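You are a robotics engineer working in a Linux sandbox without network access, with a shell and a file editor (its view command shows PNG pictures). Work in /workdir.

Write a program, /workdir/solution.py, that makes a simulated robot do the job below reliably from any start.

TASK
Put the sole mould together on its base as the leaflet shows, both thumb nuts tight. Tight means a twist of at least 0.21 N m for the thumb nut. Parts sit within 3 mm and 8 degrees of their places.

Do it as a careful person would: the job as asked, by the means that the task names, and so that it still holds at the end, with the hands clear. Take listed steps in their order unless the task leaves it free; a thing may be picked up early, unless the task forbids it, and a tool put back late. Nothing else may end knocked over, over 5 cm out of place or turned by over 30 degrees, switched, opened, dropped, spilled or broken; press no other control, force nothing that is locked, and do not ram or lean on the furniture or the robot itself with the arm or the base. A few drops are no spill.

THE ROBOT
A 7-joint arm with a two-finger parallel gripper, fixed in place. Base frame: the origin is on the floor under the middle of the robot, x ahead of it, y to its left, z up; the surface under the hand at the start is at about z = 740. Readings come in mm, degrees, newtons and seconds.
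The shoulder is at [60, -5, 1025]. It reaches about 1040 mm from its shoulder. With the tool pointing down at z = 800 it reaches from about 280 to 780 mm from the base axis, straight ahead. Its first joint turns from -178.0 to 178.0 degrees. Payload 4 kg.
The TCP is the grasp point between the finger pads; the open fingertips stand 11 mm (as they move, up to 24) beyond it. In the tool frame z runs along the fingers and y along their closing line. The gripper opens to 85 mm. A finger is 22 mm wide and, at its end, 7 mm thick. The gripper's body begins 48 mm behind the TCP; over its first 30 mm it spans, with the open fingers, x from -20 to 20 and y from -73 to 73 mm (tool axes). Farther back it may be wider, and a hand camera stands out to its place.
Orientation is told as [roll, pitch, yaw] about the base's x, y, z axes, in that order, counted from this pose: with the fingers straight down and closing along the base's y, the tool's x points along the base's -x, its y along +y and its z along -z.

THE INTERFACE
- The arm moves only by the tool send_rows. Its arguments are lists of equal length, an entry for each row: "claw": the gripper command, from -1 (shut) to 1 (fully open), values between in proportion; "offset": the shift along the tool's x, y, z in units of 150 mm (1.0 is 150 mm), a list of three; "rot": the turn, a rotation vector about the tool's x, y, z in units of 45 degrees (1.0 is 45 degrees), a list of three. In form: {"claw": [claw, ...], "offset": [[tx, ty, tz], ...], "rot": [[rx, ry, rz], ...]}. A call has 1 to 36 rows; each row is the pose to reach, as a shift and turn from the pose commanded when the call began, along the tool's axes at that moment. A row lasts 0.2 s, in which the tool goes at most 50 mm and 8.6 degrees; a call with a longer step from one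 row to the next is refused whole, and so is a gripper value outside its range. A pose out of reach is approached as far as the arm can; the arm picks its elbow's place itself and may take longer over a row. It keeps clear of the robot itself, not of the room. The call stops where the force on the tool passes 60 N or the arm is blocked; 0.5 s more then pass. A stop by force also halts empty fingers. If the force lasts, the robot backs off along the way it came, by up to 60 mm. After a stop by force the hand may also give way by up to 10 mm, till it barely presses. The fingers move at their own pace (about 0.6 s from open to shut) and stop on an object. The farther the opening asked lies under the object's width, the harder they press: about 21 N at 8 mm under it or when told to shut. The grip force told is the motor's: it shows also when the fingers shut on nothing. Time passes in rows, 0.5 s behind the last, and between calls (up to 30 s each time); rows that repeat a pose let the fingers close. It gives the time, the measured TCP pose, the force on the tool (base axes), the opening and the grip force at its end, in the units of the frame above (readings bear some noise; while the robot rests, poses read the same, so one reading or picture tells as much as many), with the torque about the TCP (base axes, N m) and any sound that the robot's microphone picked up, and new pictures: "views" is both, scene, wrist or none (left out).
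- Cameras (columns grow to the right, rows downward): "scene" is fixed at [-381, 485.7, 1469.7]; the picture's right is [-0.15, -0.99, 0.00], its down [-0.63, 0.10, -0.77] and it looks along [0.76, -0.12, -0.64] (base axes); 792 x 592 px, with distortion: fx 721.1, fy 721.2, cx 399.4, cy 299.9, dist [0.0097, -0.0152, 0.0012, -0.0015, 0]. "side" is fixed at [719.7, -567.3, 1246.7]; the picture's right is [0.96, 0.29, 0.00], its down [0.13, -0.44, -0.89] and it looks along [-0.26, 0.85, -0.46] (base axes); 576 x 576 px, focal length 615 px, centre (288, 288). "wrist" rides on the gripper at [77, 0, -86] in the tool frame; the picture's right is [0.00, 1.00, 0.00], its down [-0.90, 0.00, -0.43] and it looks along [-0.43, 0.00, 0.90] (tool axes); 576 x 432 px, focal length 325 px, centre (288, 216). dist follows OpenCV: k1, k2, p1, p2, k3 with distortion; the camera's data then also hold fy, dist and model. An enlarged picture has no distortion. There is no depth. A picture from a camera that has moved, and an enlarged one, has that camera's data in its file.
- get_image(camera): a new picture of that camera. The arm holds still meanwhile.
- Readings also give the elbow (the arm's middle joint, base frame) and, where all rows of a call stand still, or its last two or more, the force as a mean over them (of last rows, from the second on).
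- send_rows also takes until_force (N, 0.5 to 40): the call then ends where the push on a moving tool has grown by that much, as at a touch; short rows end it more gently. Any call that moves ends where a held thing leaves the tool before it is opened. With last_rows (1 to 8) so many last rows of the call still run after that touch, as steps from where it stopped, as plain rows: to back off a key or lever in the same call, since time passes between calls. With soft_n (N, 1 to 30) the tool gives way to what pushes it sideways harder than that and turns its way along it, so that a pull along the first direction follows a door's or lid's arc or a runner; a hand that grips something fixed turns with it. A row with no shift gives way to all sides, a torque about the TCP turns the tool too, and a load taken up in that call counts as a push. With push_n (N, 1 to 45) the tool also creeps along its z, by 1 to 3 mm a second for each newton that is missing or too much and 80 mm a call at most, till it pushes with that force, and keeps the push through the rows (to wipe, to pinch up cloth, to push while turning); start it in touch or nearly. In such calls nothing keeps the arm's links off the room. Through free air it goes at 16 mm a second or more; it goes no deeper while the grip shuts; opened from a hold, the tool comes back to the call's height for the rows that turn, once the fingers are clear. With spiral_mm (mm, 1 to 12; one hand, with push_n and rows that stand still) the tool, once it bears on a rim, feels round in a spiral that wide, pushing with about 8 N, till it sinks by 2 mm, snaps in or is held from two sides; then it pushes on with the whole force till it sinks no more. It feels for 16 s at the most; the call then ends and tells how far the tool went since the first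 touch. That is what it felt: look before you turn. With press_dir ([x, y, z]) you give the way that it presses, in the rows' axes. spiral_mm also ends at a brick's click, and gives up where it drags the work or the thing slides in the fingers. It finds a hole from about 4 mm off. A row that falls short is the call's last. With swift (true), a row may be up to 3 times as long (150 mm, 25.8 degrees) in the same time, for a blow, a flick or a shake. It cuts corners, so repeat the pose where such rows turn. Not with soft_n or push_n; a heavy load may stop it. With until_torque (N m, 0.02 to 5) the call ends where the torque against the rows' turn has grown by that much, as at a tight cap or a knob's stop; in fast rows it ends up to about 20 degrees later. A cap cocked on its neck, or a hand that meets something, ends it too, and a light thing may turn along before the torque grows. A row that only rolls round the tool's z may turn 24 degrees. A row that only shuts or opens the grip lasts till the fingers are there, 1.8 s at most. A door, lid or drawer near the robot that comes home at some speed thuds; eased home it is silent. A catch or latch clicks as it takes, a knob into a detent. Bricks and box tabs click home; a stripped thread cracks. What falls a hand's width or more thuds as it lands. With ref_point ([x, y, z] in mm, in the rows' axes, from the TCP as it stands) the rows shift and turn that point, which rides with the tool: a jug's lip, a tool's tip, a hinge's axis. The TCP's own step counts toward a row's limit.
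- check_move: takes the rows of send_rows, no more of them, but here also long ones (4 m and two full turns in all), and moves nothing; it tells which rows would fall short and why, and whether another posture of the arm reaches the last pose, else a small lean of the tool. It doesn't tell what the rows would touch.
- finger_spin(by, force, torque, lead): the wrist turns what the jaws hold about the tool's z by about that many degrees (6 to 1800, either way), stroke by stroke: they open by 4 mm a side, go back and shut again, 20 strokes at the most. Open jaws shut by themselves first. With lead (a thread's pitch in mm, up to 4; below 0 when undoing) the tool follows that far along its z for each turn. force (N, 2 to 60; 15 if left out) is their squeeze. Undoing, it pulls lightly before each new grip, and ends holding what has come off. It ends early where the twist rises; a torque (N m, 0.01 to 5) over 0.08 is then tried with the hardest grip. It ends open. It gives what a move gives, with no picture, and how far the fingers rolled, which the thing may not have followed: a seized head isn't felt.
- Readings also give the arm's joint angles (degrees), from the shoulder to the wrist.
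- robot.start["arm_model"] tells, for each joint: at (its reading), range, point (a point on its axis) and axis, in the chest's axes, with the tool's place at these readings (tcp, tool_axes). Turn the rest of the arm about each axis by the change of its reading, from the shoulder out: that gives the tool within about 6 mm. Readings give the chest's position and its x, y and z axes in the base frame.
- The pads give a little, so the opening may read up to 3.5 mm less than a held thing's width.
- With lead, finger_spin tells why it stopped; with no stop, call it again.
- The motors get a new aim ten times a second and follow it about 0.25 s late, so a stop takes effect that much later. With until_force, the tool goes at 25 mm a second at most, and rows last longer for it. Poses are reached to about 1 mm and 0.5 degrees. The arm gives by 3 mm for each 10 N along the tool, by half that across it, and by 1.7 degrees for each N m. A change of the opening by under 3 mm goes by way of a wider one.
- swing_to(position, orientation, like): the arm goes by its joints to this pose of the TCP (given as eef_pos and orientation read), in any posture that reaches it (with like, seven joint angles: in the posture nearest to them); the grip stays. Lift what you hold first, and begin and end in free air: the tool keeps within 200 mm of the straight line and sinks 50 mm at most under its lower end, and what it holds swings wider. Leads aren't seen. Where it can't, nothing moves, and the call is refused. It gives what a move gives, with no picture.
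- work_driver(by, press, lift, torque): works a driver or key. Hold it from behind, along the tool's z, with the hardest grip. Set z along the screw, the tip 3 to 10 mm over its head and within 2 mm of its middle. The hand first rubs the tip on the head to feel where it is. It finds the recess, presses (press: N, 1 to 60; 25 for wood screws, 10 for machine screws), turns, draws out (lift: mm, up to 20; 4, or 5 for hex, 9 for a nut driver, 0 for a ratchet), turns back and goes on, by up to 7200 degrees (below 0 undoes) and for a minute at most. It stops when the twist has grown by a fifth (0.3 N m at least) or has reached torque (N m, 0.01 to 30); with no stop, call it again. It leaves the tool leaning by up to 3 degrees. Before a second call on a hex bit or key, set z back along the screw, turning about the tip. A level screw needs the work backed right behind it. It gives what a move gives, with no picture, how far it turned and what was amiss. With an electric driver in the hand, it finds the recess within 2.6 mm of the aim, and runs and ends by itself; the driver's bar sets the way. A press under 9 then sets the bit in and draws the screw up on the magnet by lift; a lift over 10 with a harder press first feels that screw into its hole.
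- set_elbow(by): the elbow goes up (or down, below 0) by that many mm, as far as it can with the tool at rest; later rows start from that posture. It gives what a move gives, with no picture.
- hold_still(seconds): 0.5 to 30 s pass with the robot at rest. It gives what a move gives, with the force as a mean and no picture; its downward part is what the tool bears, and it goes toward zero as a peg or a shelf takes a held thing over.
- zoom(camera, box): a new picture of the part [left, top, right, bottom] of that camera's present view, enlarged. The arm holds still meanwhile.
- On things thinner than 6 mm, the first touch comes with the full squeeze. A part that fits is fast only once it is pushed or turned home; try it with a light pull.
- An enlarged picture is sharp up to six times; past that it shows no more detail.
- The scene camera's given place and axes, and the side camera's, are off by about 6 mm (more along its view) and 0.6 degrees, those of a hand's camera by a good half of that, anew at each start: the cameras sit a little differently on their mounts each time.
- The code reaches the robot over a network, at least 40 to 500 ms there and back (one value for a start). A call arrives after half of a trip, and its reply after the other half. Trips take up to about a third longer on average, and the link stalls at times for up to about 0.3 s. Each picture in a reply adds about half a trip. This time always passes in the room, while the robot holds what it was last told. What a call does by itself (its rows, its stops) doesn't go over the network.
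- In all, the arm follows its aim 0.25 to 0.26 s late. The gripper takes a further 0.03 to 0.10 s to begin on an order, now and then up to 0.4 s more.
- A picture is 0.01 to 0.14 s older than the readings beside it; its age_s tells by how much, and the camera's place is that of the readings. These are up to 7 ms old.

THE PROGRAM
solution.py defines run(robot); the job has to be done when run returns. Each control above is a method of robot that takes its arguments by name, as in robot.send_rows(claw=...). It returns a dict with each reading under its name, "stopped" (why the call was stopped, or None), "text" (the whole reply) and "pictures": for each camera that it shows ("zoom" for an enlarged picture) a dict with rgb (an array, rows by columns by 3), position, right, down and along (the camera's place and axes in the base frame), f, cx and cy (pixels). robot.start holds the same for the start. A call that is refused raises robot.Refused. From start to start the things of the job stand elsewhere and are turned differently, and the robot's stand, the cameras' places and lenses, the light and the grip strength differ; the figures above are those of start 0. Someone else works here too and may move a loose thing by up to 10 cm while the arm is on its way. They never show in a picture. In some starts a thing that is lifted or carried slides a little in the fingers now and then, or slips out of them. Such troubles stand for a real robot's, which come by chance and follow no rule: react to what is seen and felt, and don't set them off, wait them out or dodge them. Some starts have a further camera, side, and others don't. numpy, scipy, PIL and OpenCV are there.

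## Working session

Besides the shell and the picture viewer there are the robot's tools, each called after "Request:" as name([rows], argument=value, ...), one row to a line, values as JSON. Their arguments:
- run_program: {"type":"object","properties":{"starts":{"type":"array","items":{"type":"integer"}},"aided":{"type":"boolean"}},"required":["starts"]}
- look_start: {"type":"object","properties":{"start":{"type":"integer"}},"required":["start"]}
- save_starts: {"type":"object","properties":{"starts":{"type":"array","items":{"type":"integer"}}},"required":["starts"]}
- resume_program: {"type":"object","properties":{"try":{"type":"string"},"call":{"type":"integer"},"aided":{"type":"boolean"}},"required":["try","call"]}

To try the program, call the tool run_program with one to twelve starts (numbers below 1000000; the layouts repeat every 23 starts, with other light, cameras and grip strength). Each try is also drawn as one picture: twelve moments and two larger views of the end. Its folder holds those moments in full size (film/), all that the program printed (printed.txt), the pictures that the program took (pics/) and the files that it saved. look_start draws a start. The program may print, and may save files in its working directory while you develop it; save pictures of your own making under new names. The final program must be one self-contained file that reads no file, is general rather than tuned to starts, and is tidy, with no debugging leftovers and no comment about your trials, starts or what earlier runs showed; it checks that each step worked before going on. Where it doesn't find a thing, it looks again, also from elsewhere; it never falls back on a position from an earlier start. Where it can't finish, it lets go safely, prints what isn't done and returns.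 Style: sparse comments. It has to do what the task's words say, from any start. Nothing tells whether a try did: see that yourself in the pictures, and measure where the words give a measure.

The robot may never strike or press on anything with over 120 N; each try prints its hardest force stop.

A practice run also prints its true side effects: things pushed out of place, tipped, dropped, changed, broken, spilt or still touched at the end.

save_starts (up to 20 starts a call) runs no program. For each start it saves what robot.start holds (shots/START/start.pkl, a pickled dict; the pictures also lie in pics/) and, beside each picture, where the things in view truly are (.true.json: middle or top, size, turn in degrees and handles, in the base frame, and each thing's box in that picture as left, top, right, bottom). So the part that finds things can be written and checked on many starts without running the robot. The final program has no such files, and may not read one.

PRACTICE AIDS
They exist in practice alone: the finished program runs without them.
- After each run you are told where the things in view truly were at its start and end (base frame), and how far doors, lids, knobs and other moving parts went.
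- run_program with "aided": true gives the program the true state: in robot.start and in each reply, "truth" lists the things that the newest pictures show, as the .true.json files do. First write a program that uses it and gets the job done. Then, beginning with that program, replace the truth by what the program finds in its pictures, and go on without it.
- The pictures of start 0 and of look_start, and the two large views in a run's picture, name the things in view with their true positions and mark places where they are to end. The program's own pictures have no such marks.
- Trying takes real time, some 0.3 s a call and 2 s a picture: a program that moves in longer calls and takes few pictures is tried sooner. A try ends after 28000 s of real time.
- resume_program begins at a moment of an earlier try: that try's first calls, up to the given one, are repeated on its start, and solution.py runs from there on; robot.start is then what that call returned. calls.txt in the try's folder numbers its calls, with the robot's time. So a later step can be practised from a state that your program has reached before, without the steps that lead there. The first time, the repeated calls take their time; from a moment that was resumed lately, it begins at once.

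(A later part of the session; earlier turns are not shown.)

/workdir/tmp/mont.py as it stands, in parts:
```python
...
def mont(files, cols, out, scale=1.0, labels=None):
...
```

View /workdir/tmp/a.png

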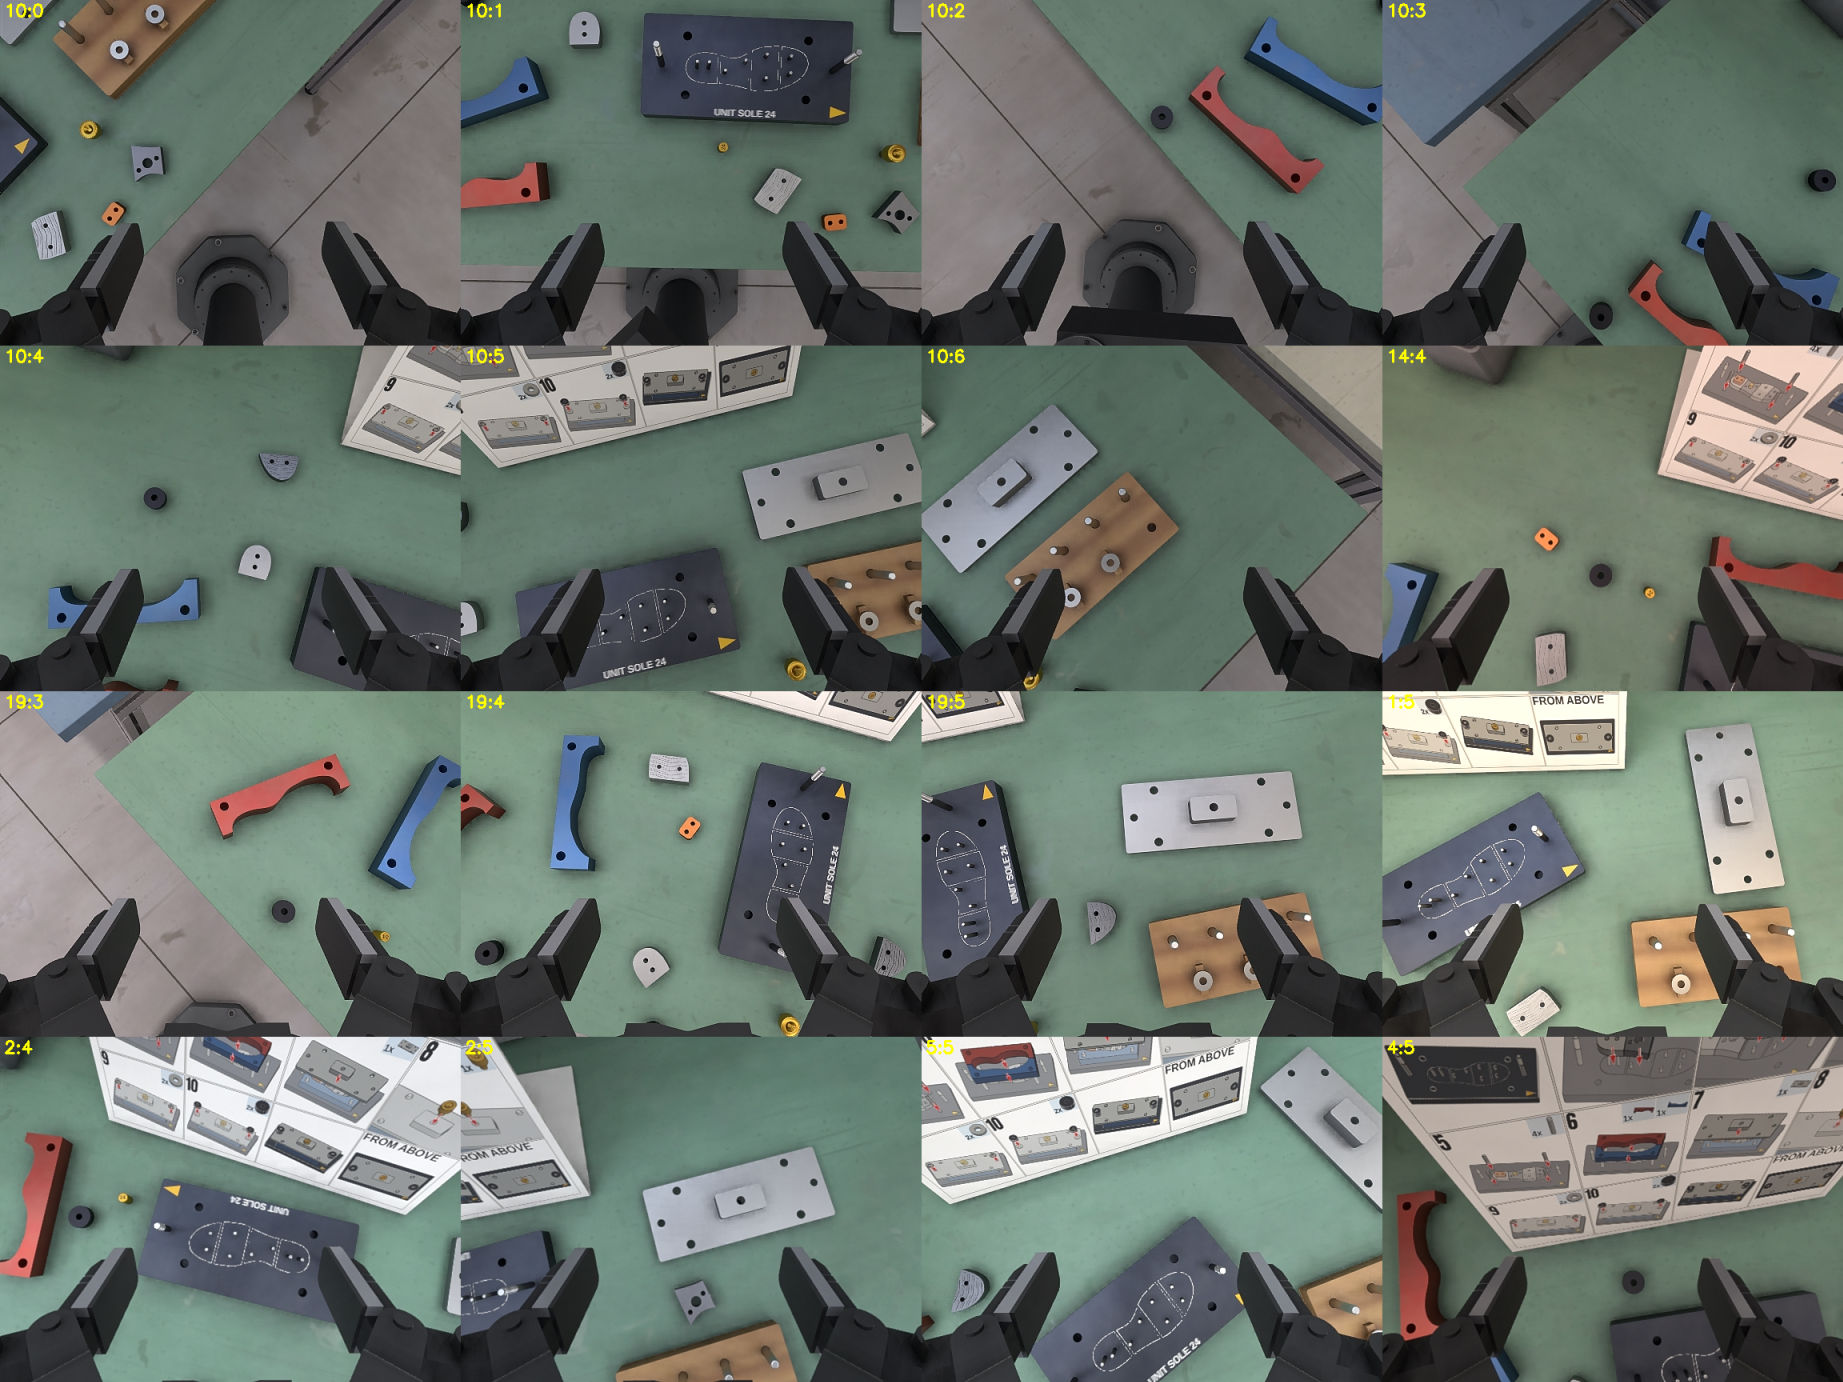

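```bash
cd /workdir; ls; ls dev tmp runs; cat dev/a_base.py dev/b_arm.py
```

```text
dev
pics
runs
shots
solution.py
start0
tmp
dev:
a_base.py
b_arm.py
e1.py
e2.py
e3.py
e4.py
e5.py
x0.py

runs:
002_start0
003_start0
004_start0
005_start0
006_start0
007_start0
008_start0
008_start4
009_start1
009_start10
009_start14
009_start15
009_start19
009_start2
009_start5
009_start7
009_start9

tmp:
V.pkl
a.png
b.png
cal.py
edge.py
geo1.py
geo2.py
geo3.py
k.py
m0.png
m12.png
m18.png
m6.png
mont.py
rect.py
studs.py
tab.py
"""Assembles the sole mould as its leaflet shows. Units: mm, degrees, newtons; poses are 4 x 4 matrices."""
import cv2
import numpy as np
from scipy.optimize import least_squares
from scipy.spatial.transform import Rotation

UP = np.array([0.0, 0.0, 1.0])
DOWN = np.diag([-1.0, 1.0, -1.0, 1.0])


class Trouble(Exception):
    """A step that has failed and may be tried again."""


# ---------------------------------------------------------------- geometry

def shift(x=0.0, y=0.0, z=0.0):
    T = np.eye(4)
    T[:3, 3] = x, y, z
    return T


def turn(x=0.0, y=0.0, z=0.0):
    T = np.eye(4)
    T[:3, :3] = cv2.Rodrigues(np.radians([x, y, z]).astype(float))[0]
    return T


def screw(v):
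    return shift(*v[:3]) @ turn(*v[3:6])


def unscrew(T):
    return np.r_[T[:3, 3], Rotation.from_matrix(T[:3, :3]).as_rotvec(degrees=True)]


def inv(T):
    return np.linalg.inv(T)


def apply(T, points):
    return np.asarray(points, float) @ T[:3, :3].T + T[:3, 3]


def raised(T, dz):
    return shift(z=dz) @ T


def flat(x, y, z, yaw):
    return shift(x, y, z) @ turn(z=yaw)


def heading(T):
    return np.degrees(np.arctan2(T[1, 0] - T[0, 1], T[0, 0] + T[1, 1]))


def slant(T):
    return np.degrees(np.arccos(np.clip(T[2, 2], -1, 1)))


def wrap(angle):
    return (angle + 180) % 360 - 180


def norm(v):
    return np.linalg.norm(v, axis=-1)


def apart(A, B):
    return norm(A[:2, 3] - B[:2, 3])


# ---------------------------------------------------------------- arm

SHOULDER = np.array([60.0, 0.0, 1025.0])
UPPER_ARM, FOREARM, HAND = 420.8, 314.4, 309.5


def azimuth(p):
    return np.degrees(np.arctan2(p[1] - SHOULDER[1], p[0] - SHOULDER[0]))


def radius(p):
    return norm(np.asarray(p)[..., :2] - SHOULDER[:2])


def polar(r, angle, z):
    return np.array([SHOULDER[0] + r * np.cos(np.radians(angle)), SHOULDER[1] + r * np.sin(np.radians(angle)), z])


def tool_pose(p, roll, tilt=0.0):
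    """Roll 0 has the camera on the far side; a positive tilt swings the fingers toward the camera's side."""
    return flat(*p, azimuth(p) + 180 + roll) @ DOWN @ turn(y=tilt)


def roll_of(T):
    return wrap(heading(T @ DOWN) - azimuth(T[:3, 3]) - 180)


def tip_reach(width):
    return np.sqrt(57.0 ** 2 - (width / 2 - 5.7) ** 2) - 32.7


def posture(T):
    """The wrist's distance from the shoulder and the joint angles with the elbow on top."""
    w = T[:3, 3] - HAND * T[:3, 2] - SHOULDER
    span = norm(w)
    elbow = np.arccos(np.clip((span ** 2 - UPPER_ARM ** 2 - FOREARM ** 2) / (2 * UPPER_ARM * FOREARM), -1, 1))
    base = np.arctan2(w[1], w[0])
    lift = np.arctan2(np.hypot(w[0], w[1]), w[2]) - np.arctan2(FOREARM * np.sin(elbow), UPPER_ARM + FOREARM * np.cos(elbow))
    M = (turn(z=np.degrees(base)) @ turn(y=np.degrees(lift + elbow)))[:3, :3].T @ T[:3, :3] * [-1, -1, 1]
    wrist = -np.arctan2(M[1, 2], M[0, 2]), np.arccos(np.clip(M[2, 2], -1, 1)), -np.arctan2(M[2, 1], -M[2, 0])
    return span, np.degrees([base, lift, 0, elbow, *wrist])


def strain(T):
    """0 for an easy pose, 1 at the edge of the arm's range, more beyond it."""
    span, joints = posture(T)
    return max(0, (span - 690) / 34, (300 - span) / 35, (joints[5] - 100) / 13, (abs(joints[6]) - 110) / 50,
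               (abs(roll_of(T)) - 110) / 50, (abs(joints[4]) - 45) / 40, (18 - joints[5]) / 14)


class Arm:
    def __init__(self, robot):
        self.robot = robot
        self.opening = 85.0
        self.read(robot.start)
        self.aim = self.pose.copy()
        self.doubt = np.array([0.1, 0.005])
        self.rest_force = np.zeros(3)
        last = robot.start['joint angles'][6]
        self.roll = last + wrap(roll_of(self.pose) - last)

    def read(self, reply):
        self.reply = reply
        self.pose = np.eye(4)
        self.pose[:3, :3] = Rotation.from_euler('xyz', reply['orientation'], degrees=True).as_matrix()
        self.pose = shift(*reply['eef_pos']) @ self.pose @ DOWN
        self.width = reply['gripper_width']
        self.force = np.array(reply['contact_force'])
        return reply

    def follow(self, poses, opening=None, **options):
        """Runs through the poses; tells whether the tool was stopped on the way."""
        if opening is not None:
            self.opening = float(np.clip(opening, 0, 85))
        while poses:
            steps = [unscrew(inv(self.aim) @ T) for T in poses[:36]]
            count = next((i for i, s in enumerate(steps) if i and norm(s[3:]) > 165), len(steps))
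            steps = np.array(steps[:count])
            self.read(self.robot.send_rows(claw=[self.opening / 42.5 - 1] * count, offset=(steps[:, :3] / 150).tolist(),
                                           rot=(steps[:, 3:] / 45).tolist(), views='none', **options))
            for T in poses[:count]:
                self.roll += wrap(roll_of(T) - self.roll)
            goal, poses = poses[count - 1], poses[count:]
            way = goal[:3, 3] - self.aim[:3, 3]
            if self.reply['stopped'] and 'until_force' in options and norm(way) > 0:
                self.aim = shift(*way * (way @ (self.pose[:3, 3] - goal[:3, 3])) / (way @ way)) @ goal
                self.doubt[0] += 0.3
                return True
            self.aim = goal
            if self.reply['stopped'] or 'push_n' in options or 'soft_n' in options:
                self.resync()
                return bool(self.reply['stopped'])
            self.doubt += [0.01 + (norm(way) / 200) ** 2, 0.0003]
            if norm(self.force - self.rest_force) < 3:
                self.blend()
        return False

    def blend(self):
        """Readings scatter round the commanded pose, which is not told: keep a running estimate of it."""
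        gain = self.doubt / (self.doubt + [0.25, 0.05])
        self.aim = self.aim @ screw(np.repeat(gain, 3) * unscrew(inv(self.aim) @ self.pose))
        self.doubt *= 1 - gain

    def resync(self):
        if norm(unscrew(inv(self.aim) @ self.pose)[3:]) > 1.2:
            self.aim = self.pose.copy()
            self.doubt[1] = 0.1
        self.aim = shift(*self.pose[:3, 3] - self.aim[:3, 3]) @ self.aim
        self.doubt[0] = 4.0
        self.roll += wrap(roll_of(self.pose) - self.roll)

    def line(self, goal, step=30.0, opening=None, rest=1, **options):
        v = unscrew(inv(self.aim) @ goal)
        n = int(max(norm(v[:3]) / step, norm(v[3:]) / 7.5)) + 1
        return self.follow([self.aim @ screw(v * min(k / n, 1)) for k in range(1, n + 1 + rest)], opening, **options)

    def grip(self, opening):
        self.follow([self.aim] * 2, opening)

    def route(self, goals, step):
        """Poses along straight legs, with the tool rolling the way that its last joint allows."""
        def lean(T):
            return unscrew(turn(z=-heading(T @ DOWN)) @ T @ DOWN)[3:]
        poses, here, roll = [], self.aim, self.roll
        for goal in goals:
            a = np.r_[here[:3, 3], roll + azimuth(here[:3, 3]), lean(here)]
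            swept = wrap(azimuth(goal[:3, 3]) - azimuth(here[:3, 3]))
            b = np.r_[goal[:3, 3], roll_of(goal) + azimuth(here[:3, 3]) + swept, lean(goal)]
            n = int(max(norm(b[:3] - a[:3]) / step, np.hypot(b[3] - a[3], norm(b[4:] - a[4:])) / 7.8)) + 1
            for k in range(1, n + 1):
                v = a + (b - a) * k / n
                poses.append(flat(*v[:3], v[3] + 180) @ turn(*v[4:]) @ DOWN)
            here, roll = goal, roll_of(goal)
        return poses

    def lift_elbow(self):
        joints = posture(self.pose)[1]
        sag = SHOULDER[2] + UPPER_ARM * np.cos(np.radians(joints[1])) - self.reply['elbow'][2]
        if sag > 25:
            self.read(self.robot.set_elbow(by=float(min(sag, 200))))
```

```bash
cd /workdir; cat dev/e5.py; cat tmp/edge.py tmp/rect.py tmp/mont.py; cat tmp/cal.py
```

```text
import pickle, json
def run(robot):
    arm=Arm(robot); sc=robot.start['pictures']['scene']
    im=cv2.blur(sc['rgb'],(5,5)).astype(float)[::4,::4]
    g=(im[...,1]-np.maximum(im[...,0],im[...,2]))/(im.mean(2)+5)>0.06
    v,u=np.nonzero(g); d=sc['along']+np.outer((u*4-sc['cx'])/sc['f'],sc['right'])+np.outer((v*4-sc['cy'])/sc['f'],sc['down'])
    X=sc['position']+d*((740-sc['position'][2])/d[:,2:]); w=norm(X-sc['position'])**3
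    k=(radius(X)<650)&(d[:,2]<0); m=np.average(X[k],axis=0,weights=w[k]); a0=azimuth(m); print('a0',a0)
    log=[]
    views=[(430,-48,25),(430,0,25),(430,48,25),(650,45,33),(650,15,33),(650,-15,33),(650,-45,33)]
    for r,a,tilt in views:
        T=tool_pose(polar(r-30,a0+a,970),0,tilt)
        P=arm.route([T],45); st=max(strain(t) for t in P)
        arm.follow(P+[T],85); j=arm.reply['joint angles']; arm.lift_elbow()
        print(np.round(unscrew(inv(T)@arm.pose),1),arm.reply['stopped'] or '',end='')
        r=robot.get_image(camera='wrist'); log.append(dict(pic=r['pictures']['wrist'],T=arm.pose.copy(),truth=r.get('truth'),w=arm.width))
    pickle.dump(log,open('log.pkl','wb'))
from rect import *
from scipy.optimize import least_squares
def circle(x,y,z,r,n=32):
    t=np.arange(n)*2*np.pi/n
    return np.c_[x+r*np.cos(t),y+r*np.sin(t),z+0*t], np.c_[-np.sin(t),np.cos(t),0*t]
def line(a,b,z,step=2,trim=1):
    a=np.array(a,float);b=np.array(b,float);l=np.linalg.norm(b-a);n=max(2,int(l/step))
    t=np.linspace(trim/l,1-trim/l,n)[:,None]
    return np.c_[a+(b-a)*t,z+0*t], np.tile(np.r_[(b-a)/l,0],(n,1))
def cat(L): return np.vstack([l[0] for l in L]),np.vstack([l[1] for l in L])
def prep(pic,sig=0.8):
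    if 'im' not in pic: pic['im']=cv2.GaussianBlur(np.sqrt(pic['rgb'].astype(np.float32)+4)*16,(0,0),sig)
    return pic['im']
def search(pic,P,T,L,thr=2.0,pol=None):
    im=prep(pic); uv=proj(pic,P); t=proj(pic,P+0.01*T)-uv; t/=np.linalg.norm(t,axis=1)[:,None]
    n=np.c_[-t[:,1],t[:,0]]
    s=np.arange(-L-1,L+1.01,.5)
    prof=0
    for k in (-1,0,1):
        g=(uv[:,None]+n[:,None]*s[None,:,None]+k*t[:,None]-.5).astype(np.float32)
        prof=prof+cv2.remap(im,g[...,0],g[...,1],cv2.INTER_LINEAR,borderMode=cv2.BORDER_REPLICATE)/3
    d=(prof[:,2:]-prof[:,:-2]); G=np.linalg.norm(d,axis=2)/1.73; s=s[1:-1]
    if pol is not None: G=np.where((pol[:,None]*d.sum(2)>=0),G,0)
    pk=(G[:,1:-1]>=G[:,:-2])&(G[:,1:-1]>G[:,2:])
    sc=np.where(pk,np.sqrt(G[:,1:-1])*np.exp(-.5*(s[1:-1]/L)**2),0)
    k=sc.argmax(1)+1; i=np.arange(len(k)); a,b,c=G[i,k-1],G[i,k],G[i,k+1]
    off=s[k]+.25*(a-c)/np.minimum(a-2*b+c,-1e-6)
    H,W=im.shape[:2]
    ok=(b>thr)&(sc.max(1)>0)&(uv[:,0]>L)&(uv[:,0]<W-L)&(uv[:,1]>L)&(uv[:,1]<H-L)
    return uv+n*off[:,None],n,ok
def xf(v,P): return P@Ro.from_rotvec(v[3:6]).as_matrix().T+v[:3]
def fit(pics,P,T,v,Ls=(16,10,6,3,2),free=[0,1,2,3,4,5],pol=None):
    v=np.array(v,float)
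    for L in Ls:
        R=Ro.from_rotvec(v[3:6]).as_matrix()
        S=[search(p,xf(v,P),T@R.T,L,pol=pol) for p in pics]
        def res(u):
            w=v.copy(); w[free]=u; X=xf(w,P)
            return np.concatenate([((proj(p,X)-q)*n).sum(1)[ok] for p,(q,n,ok) in zip(pics,S)])
        o=least_squares(res,v[free],loss='cauchy',f_scale=L/5,x_scale=np.array([1,1,1,.01,.01,.01])[free]); v[free]=o.x
    return v,o.fun
def draw(pic,P,s=2):
    im=cv2.resize(pic['rgb'][...,::-1],None,fx=s,fy=s,interpolation=cv2.INTER_CUBIC)
    for u in proj(pic,P)*s-.5:
        if abs(u).max()<5000: cv2.circle(im,(int(u[0]*16),int(u[1]*16)),16,(0,0,255),-1,cv2.LINE_AA,4)
    return im
import pickle,sys,cv2,numpy as np
sys.path.insert(0,'/workdir/dev'); sys.path.insert(0,'/workdir/tmp')
from x0 import *
from mont import *
def rect(pic,c,yaw,z,hx,hy,s,grid=10):
    xs=np.arange(-hx*s,hx*s)/s; ys=-np.arange(-hy*s,hy*s)/s
    X,Y=np.meshgrid(xs,ys); P=np.stack([X,Y,0*X],-1)@rz(yaw).T+[c[0],c[1],z]
    uv=(proj(pic,P)-0.5).astype(np.float32)
    im=cv2.remap(pic['rgb'][...,::-1],uv[...,0],uv[...,1],cv2.INTER_CUBIC)
    if grid:
        o=im.copy()
        for x in range(-int(hx//grid)*grid,int(hx)+1,grid):
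            cv2.line(o,(int((x+hx)*s),0),(int((x+hx)*s),im.shape[0]),(0,255,255) if x else (0,0,255),1)
            if x%(2*grid)==0: cv2.putText(im,str(x),(int((x+hx)*s)+2,12),0,.4,(0,255,255),1)
        for y in range(-int(hy//grid)*grid,int(hy)+1,grid):
            cv2.line(o,(0,int((hy-y)*s)),(im.shape[1],int((hy-y)*s)),(0,255,255) if y else (0,0,255),1)
            if y%(2*grid)==0: cv2.putText(im,str(y),(2,int((hy-y)*s)-2),0,.4,(0,255,255),1)
        im=cv2.addWeighted(im,.75,o,.25,0)
    return im
import cv2, numpy as np, sys
def mont(files, cols, out, scale=1.0, labels=None):
    ims=[cv2.imread(f) if isinstance(f,str) else f for f in files]
    h=max(i.shape[0] for i in ims); w=max(i.shape[1] for i in ims)
    rows=(len(ims)+cols-1)//cols
    M=np.zeros((rows*h,cols*w,3),np.uint8)
    for k,i in enumerate(ims):
        i=i.copy()
        if labels: cv2.putText(i,str(labels[k]),(5,20),0,0.7,(0,255,255),2)
        M[k//cols*h:k//cols*h+i.shape[0],k%cols*w:k%cols*w+i.shape[1]]=i
    if scale!=1: M=cv2.resize(M,None,fx=scale,fy=scale,interpolation=cv2.INTER_AREA if scale<1 else cv2.INTER_CUBIC)
    cv2.imwrite(out,M)
if __name__=='__main__':
    mont(sys.argv[4:],int(sys.argv[2]),sys.argv[1],float(sys.argv[3]),labels=[f.split('/')[-1][:-4] for f in sys.argv[4:]])
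from edge import *
L=pickle.load(open('../runs/005_start0/log.pkl','rb'))
B=[l for l in L if l['tag'].startswith('base')]
def model(g):
    hx,hy,r,ax0,ax1,ay,ah=g
    return cat([circle(sx*hx,sy*hy,0,r) for sx in(-1,1) for sy in(-1,1)]+[line((-124,s*62),(124,s*62),0,4) for s in(-1,1)]+[line((s*128,-58),(s*128,58),0,4) for s in(-1,1)]+
      [line((ax0,ay+ah),(ax0,ay-ah),0,1),line((ax0,ay+ah),(ax1,ay),0,1),line((ax0,ay-ah),(ax1,ay),0,1)])
g=[74,36,5.4,104,124,-50,7]
P,T=model(g)
V=[]
for i in range(0,len(B),3):
    v,r=fit([B[i]['pic']],P,T,[472,315,763,0,0,np.radians(-42)],(8,6,4,3),[0,1,2,5])
    v,r=fit([b['pic'] for b in B[i+1:i+3]],P,T,v,(6,4,3,2))
    v2,r2=fit([B[i]['pic']],P,T,v,(3,2))
    print(v[:3],np.degrees(v[3:]),len(r),np.median(abs(r)).round(2),v2[:3]-v[:3]); V.append(v)
pickle.dump(V,open('V.pkl','wb'))
for mode in ('cam','tcp'):
    def res(u):
        out=[]
        for i,v in enumerate(V):
            b=B[3*i+1];p=b['pic']; C=np.c_[p['right'],p['down'],p['along']]
            Rv=Ro.from_rotvec(v[3:]).as_matrix(); Q=np.array([[x,y,0] for x in(-74,74) for y in (-36,36)])
            Xc=(xf(v,Q)-p['position'])@C
            pos=p['position']
            if mode=='tcp':
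                w=wristcam(b['p'],b['R']); pos=w['position']; C=np.c_[w['right'],w['down'],w['along']]
            X=xf(u[:6],Xc)@C.T+pos
            out.append(X-xf(np.r_[u[6:9],0,0,u[9]],Q))
        return np.ravel(out)
    o=least_squares(res,[0,0,0,0,0,0,472,315,760,np.radians(-42)])
    print(mode,o.x[:3],np.degrees(o.x[3:6]),o.x[6:9],np.degrees(o.x[9]),o.fun.std()); print(o.fun.reshape(-1,4,3).mean(1).T)
```

View /workdir/start0/pics/000_scene.png

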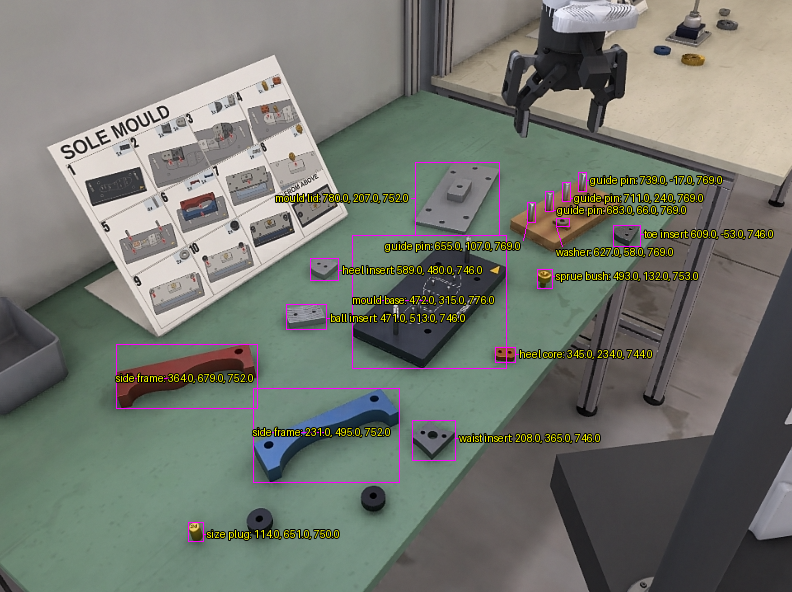

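```bash
cd /workdir/tmp; cat > v1.py <<'E'
import pickle,sys
from mont import *
for name in sys.argv[1:]:
    L=pickle.load(open(f'../runs/{name}/log.pkl','rb'))
    mont([l['pic']['rgb'][...,::-1] for l in L],3,f'a.png')
    print(L[1]['truth']); print({k:v for k,v in L[0]['pic'].items() if k!='rgb'})
E
python3 v1.py 009_start2; cat ../dev/x0.py | head -60
```

```text
[{'name': 'mould base', 'centre': [409.0, 524.0, 776.0], 'size': [256.0, 124.0, 72.0], 'yaw': 135.0, 'tilt': 0, 'foot_top_z': [740.0, 812.0]}, {'name': 'heel insert', 'centre': [432.0, 82.0, 746.0], 'size': [41.0, 39.0, 12.0], 'yaw': -95.0, 'tilt': 0, 'foot_top_z': [740.0, 752.0]}, {'name': 'waist insert', 'centre': [559.0, 268.0, 746.0], 'size': [37.0, 47.0, 12.0], 'yaw': 145.0, 'tilt': 0, 'foot_top_z': [740.0, 752.0]}, {'name': 'ball insert', 'centre': [268.0, 386.0, 746.0], 'size': [35.0, 57.0, 12.0], 'yaw': -150.0, 'tilt': 0, 'foot_top_z': [740.0, 752.0]}, {'name': 'toe insert', 'centre': [591.0, 88.0, 746.0], 'size': [35.0, 54.0, 12.0], 'yaw': -6.0, 'tilt': 0, 'foot_top_z': [740.0, 752.0]}, {'name': 'heel core', 'centre': [199.0, 291.0, 744.0], 'size': [28.0, 20.0, 9.0], 'yaw': 41.0, 'tilt': 0, 'foot_top_z': [740.0, 749.0]}, {'name': 'size plug', 'centre': [306.0, 663.0, 750.0], 'size': [12.0, 12.0, 21.0], 'yaw': -29.0, 'tilt': 0, 'foot_top_z': [740.0, 761.0]}, {'name': 'guide pin', 'centre': [444.0, 277.0, 769.0], 'size': [10.0, 10.0, 51.0], 'yaw': -45.0, 'tilt': 0, 'foot_top_z': [744.0, 795.0]}, {'name': 'guide pin', 'centre': [479.0, 241.0, 769.0], 'size': [10.0, 10.0, 51.0], 'yaw': -45.0, 'tilt': 0, 'foot_top_z': [744.0, 795.0]}, {'name': 'guide pin', 'centre': [515.0, 206.0, 769.0], 'size': [10.0, 10.0, 51.0], 'yaw': -45.0, 'tilt': 0, 'foot_top_z': [744.0, 795.0]}, {'name': 'guide pin', 'centre':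 [550.0, 170.0, 769.0], 'size': [10.0, 10.0, 51.0], 'yaw': -45.0, 'tilt': 0, 'foot_top_z': [744.0, 795.0]}, {'name': 'side frame', 'centre': [99.0, 516.0, 752.0], 'size': [180.0, 48.0, 24.0], 'yaw': -161.0, 'tilt': 0, 'foot_top_z': [740.0, 764.0]}, {'name': 'side frame', 'centre': [203.0, 719.0, 752.0], 'size': [180.0, 48.0, 24.0], 'yaw': -129.0, 'tilt': 0, 'foot_top_z': [740.0, 764.0]}, {'name': 'mould lid', 'centre': [694.0, 278.0, 752.0], 'size': [236.0, 96.0, 24.0], 'yaw': -46.0, 'tilt': 0, 'foot_top_z': [740.0, 764.0]}, {'name': 'sprue bush', 'centre': [645.0, 124.0, 753.0], 'size': [22.0, 22.0, 26.0], 'yaw': 113.0, 'tilt': 0, 'foot_top_z': [740.0, 766.0]}, {'name': 'washer', 'centre': [426.0, 224.0, 769.0], 'size': [22.0, 22.0, 4.0], 'yaw': -45.0, 'tilt': 0, 'foot_top_z': [767.0, 771.0]}]
{'position': array([ 492.2,  -30.2, 1080.7]), 'right': array([-7.130e-02, -9.974e-01,  7.000e-04]), 'down': array([-0.9974,  0.0713,  0.0089]), 'along': array([-0.009,  0.   , -1.   ]), 'f': 324.9, 'cx': 288.0, 'cy': 216.0, 'age_s': 0.033}
import numpy as np, pickle, time, os
from scipy.spatial.transform import Rotation as Ro
np.set_printoptions(precision=2,suppress=True,linewidth=200)
R0=np.diag([-1.,1,-1])
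def rz(d): return Ro.from_euler('z',d,degrees=True).as_matrix()
def ry(d): return Ro.from_euler('y',d,degrees=True).as_matrix()
def tool(yaw,tilt=0): return rz(yaw)@R0@ry(tilt)
class Arm:
    def __init__(s,robot):
        s.r=robot; s.claw=1.; s.take(robot.start); s.log=[]
    def take(s,r):
        if 'eef_pos' in r:
            s.last=r; s.p=np.array(r['eef_pos'],float); s.R=Ro.from_euler('xyz',r['orientation'],degrees=True).as_matrix()@R0
        return r
    def go(s,p,R=None,claw=None,step=45,ang=8,hold=1,**kw):
        R=s.R if R is None else R
        if claw is not None: s.claw=claw
        d=s.R.T@(np.array(p,float)-s.p); w=Ro.from_matrix(s.R.T@R).as_rotvec(degrees=True)
        n=max(1,int(np.ceil(max(np.linalg.norm(d)/step,np.linalg.norm(w)/ang))))
        if n>33:
            s.go(s.p+(np.array(p)-s.p)/2,s.R@Ro.from_rotvec(w/2,degrees=True).as_matrix(),None,step,ang,0,**kw)
            return s.go(p,R,None,step,ang,hold,**kw)
        f=list(np.arange(1,n+1)/n)+[1]*hold
        kw.setdefault('views','none')
        return s.take(s.r.send_rows(claw=[s.claw]*len(f),offset=[(d*k/150).tolist() for k in f],rot=[(w*k/45).tolist() for k in f],**kw))
    def rows(s,poses,claw=None,**kw):
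        if claw is not None: s.claw=claw
        kw.setdefault('views','none')
        for i in range(0,len(poses),30):
            part=poses[i:i+30]; part=part+[part[-1]]
            off=[(s.R.T@(p-s.p)/150).tolist() for p,R in part]
            rot=[(Ro.from_matrix(s.R.T@R).as_rotvec(degrees=True)/45).tolist() for p,R in part]
            r=s.take(s.r.send_rows(claw=[s.claw]*len(part),offset=off,rot=rot,**kw))
        return r
    def travel(s,p,R,claw=None):
        def split(p,R,near):
            az=np.degrees(np.arctan2(p[1],p[0]-60)); z=R[:,2]
            ax=np.cross([0,0,-1],z); n=np.linalg.norm(ax)
            lean=ax*(np.arcsin(min(n,1))/n if n>1e-9 else 1)
            U=Ro.from_rotvec(-lean).as_matrix()@R
            yaw=np.degrees(np.arctan2(-U[0,1],U[1,1]))
            roll=(yaw-az+180-near+180)%360-180+near
            return np.array([np.hypot(p[0]-60,p[1]),az,p[2],roll,*(rz(-az)@lean)])
        def join(v):
            Z=rz(v[1])
            return Z@[v[0],0,v[2]]+[60,0,0], Ro.from_rotvec(Z@v[4:]).as_matrix()@tool(v[3]+v[1]-180)
        a=split(s.p,s.R,s.last['joint angles'][6]); b=split(np.array(p,float),R,0)
        for n in range(1,200):
            P=[join(a+(b-a)*k/n) for k in range(n+1)]
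            if all(np.linalg.norm(u[0]-v[0])<45 and Ro.from_matrix(u[1].T@v[1]).magnitude()<np.radians(8) for u,v in zip(P,P[1:])): break
        return s.rows(P[1:],claw)
    def show(s,tag=''):
        r=s.last
        print(tag,r['t'],r['eef_pos'],r['orientation'],'F',r['contact_force'],'T',r['wrist_torque'],'w',r['gripper_width'],r['grip_force'],'J',r['joint angles'],r['stopped'])
    def snap(s,tag,box=None,cam='wrist'):
        r=s.r.zoom(camera=cam,box=[int(b) for b in box]) if box is not None else s.r.get_image(camera=cam)
        pic=list(r['pictures'].values())[0]
        s.log.append(dict(tag=tag,pic=pic,p=s.p.copy(),R=s.R.copy(),J=s.last['joint angles'],truth=r.get('truth'),w=s.last['gripper_width']))
        return pic
    def save(s):
```

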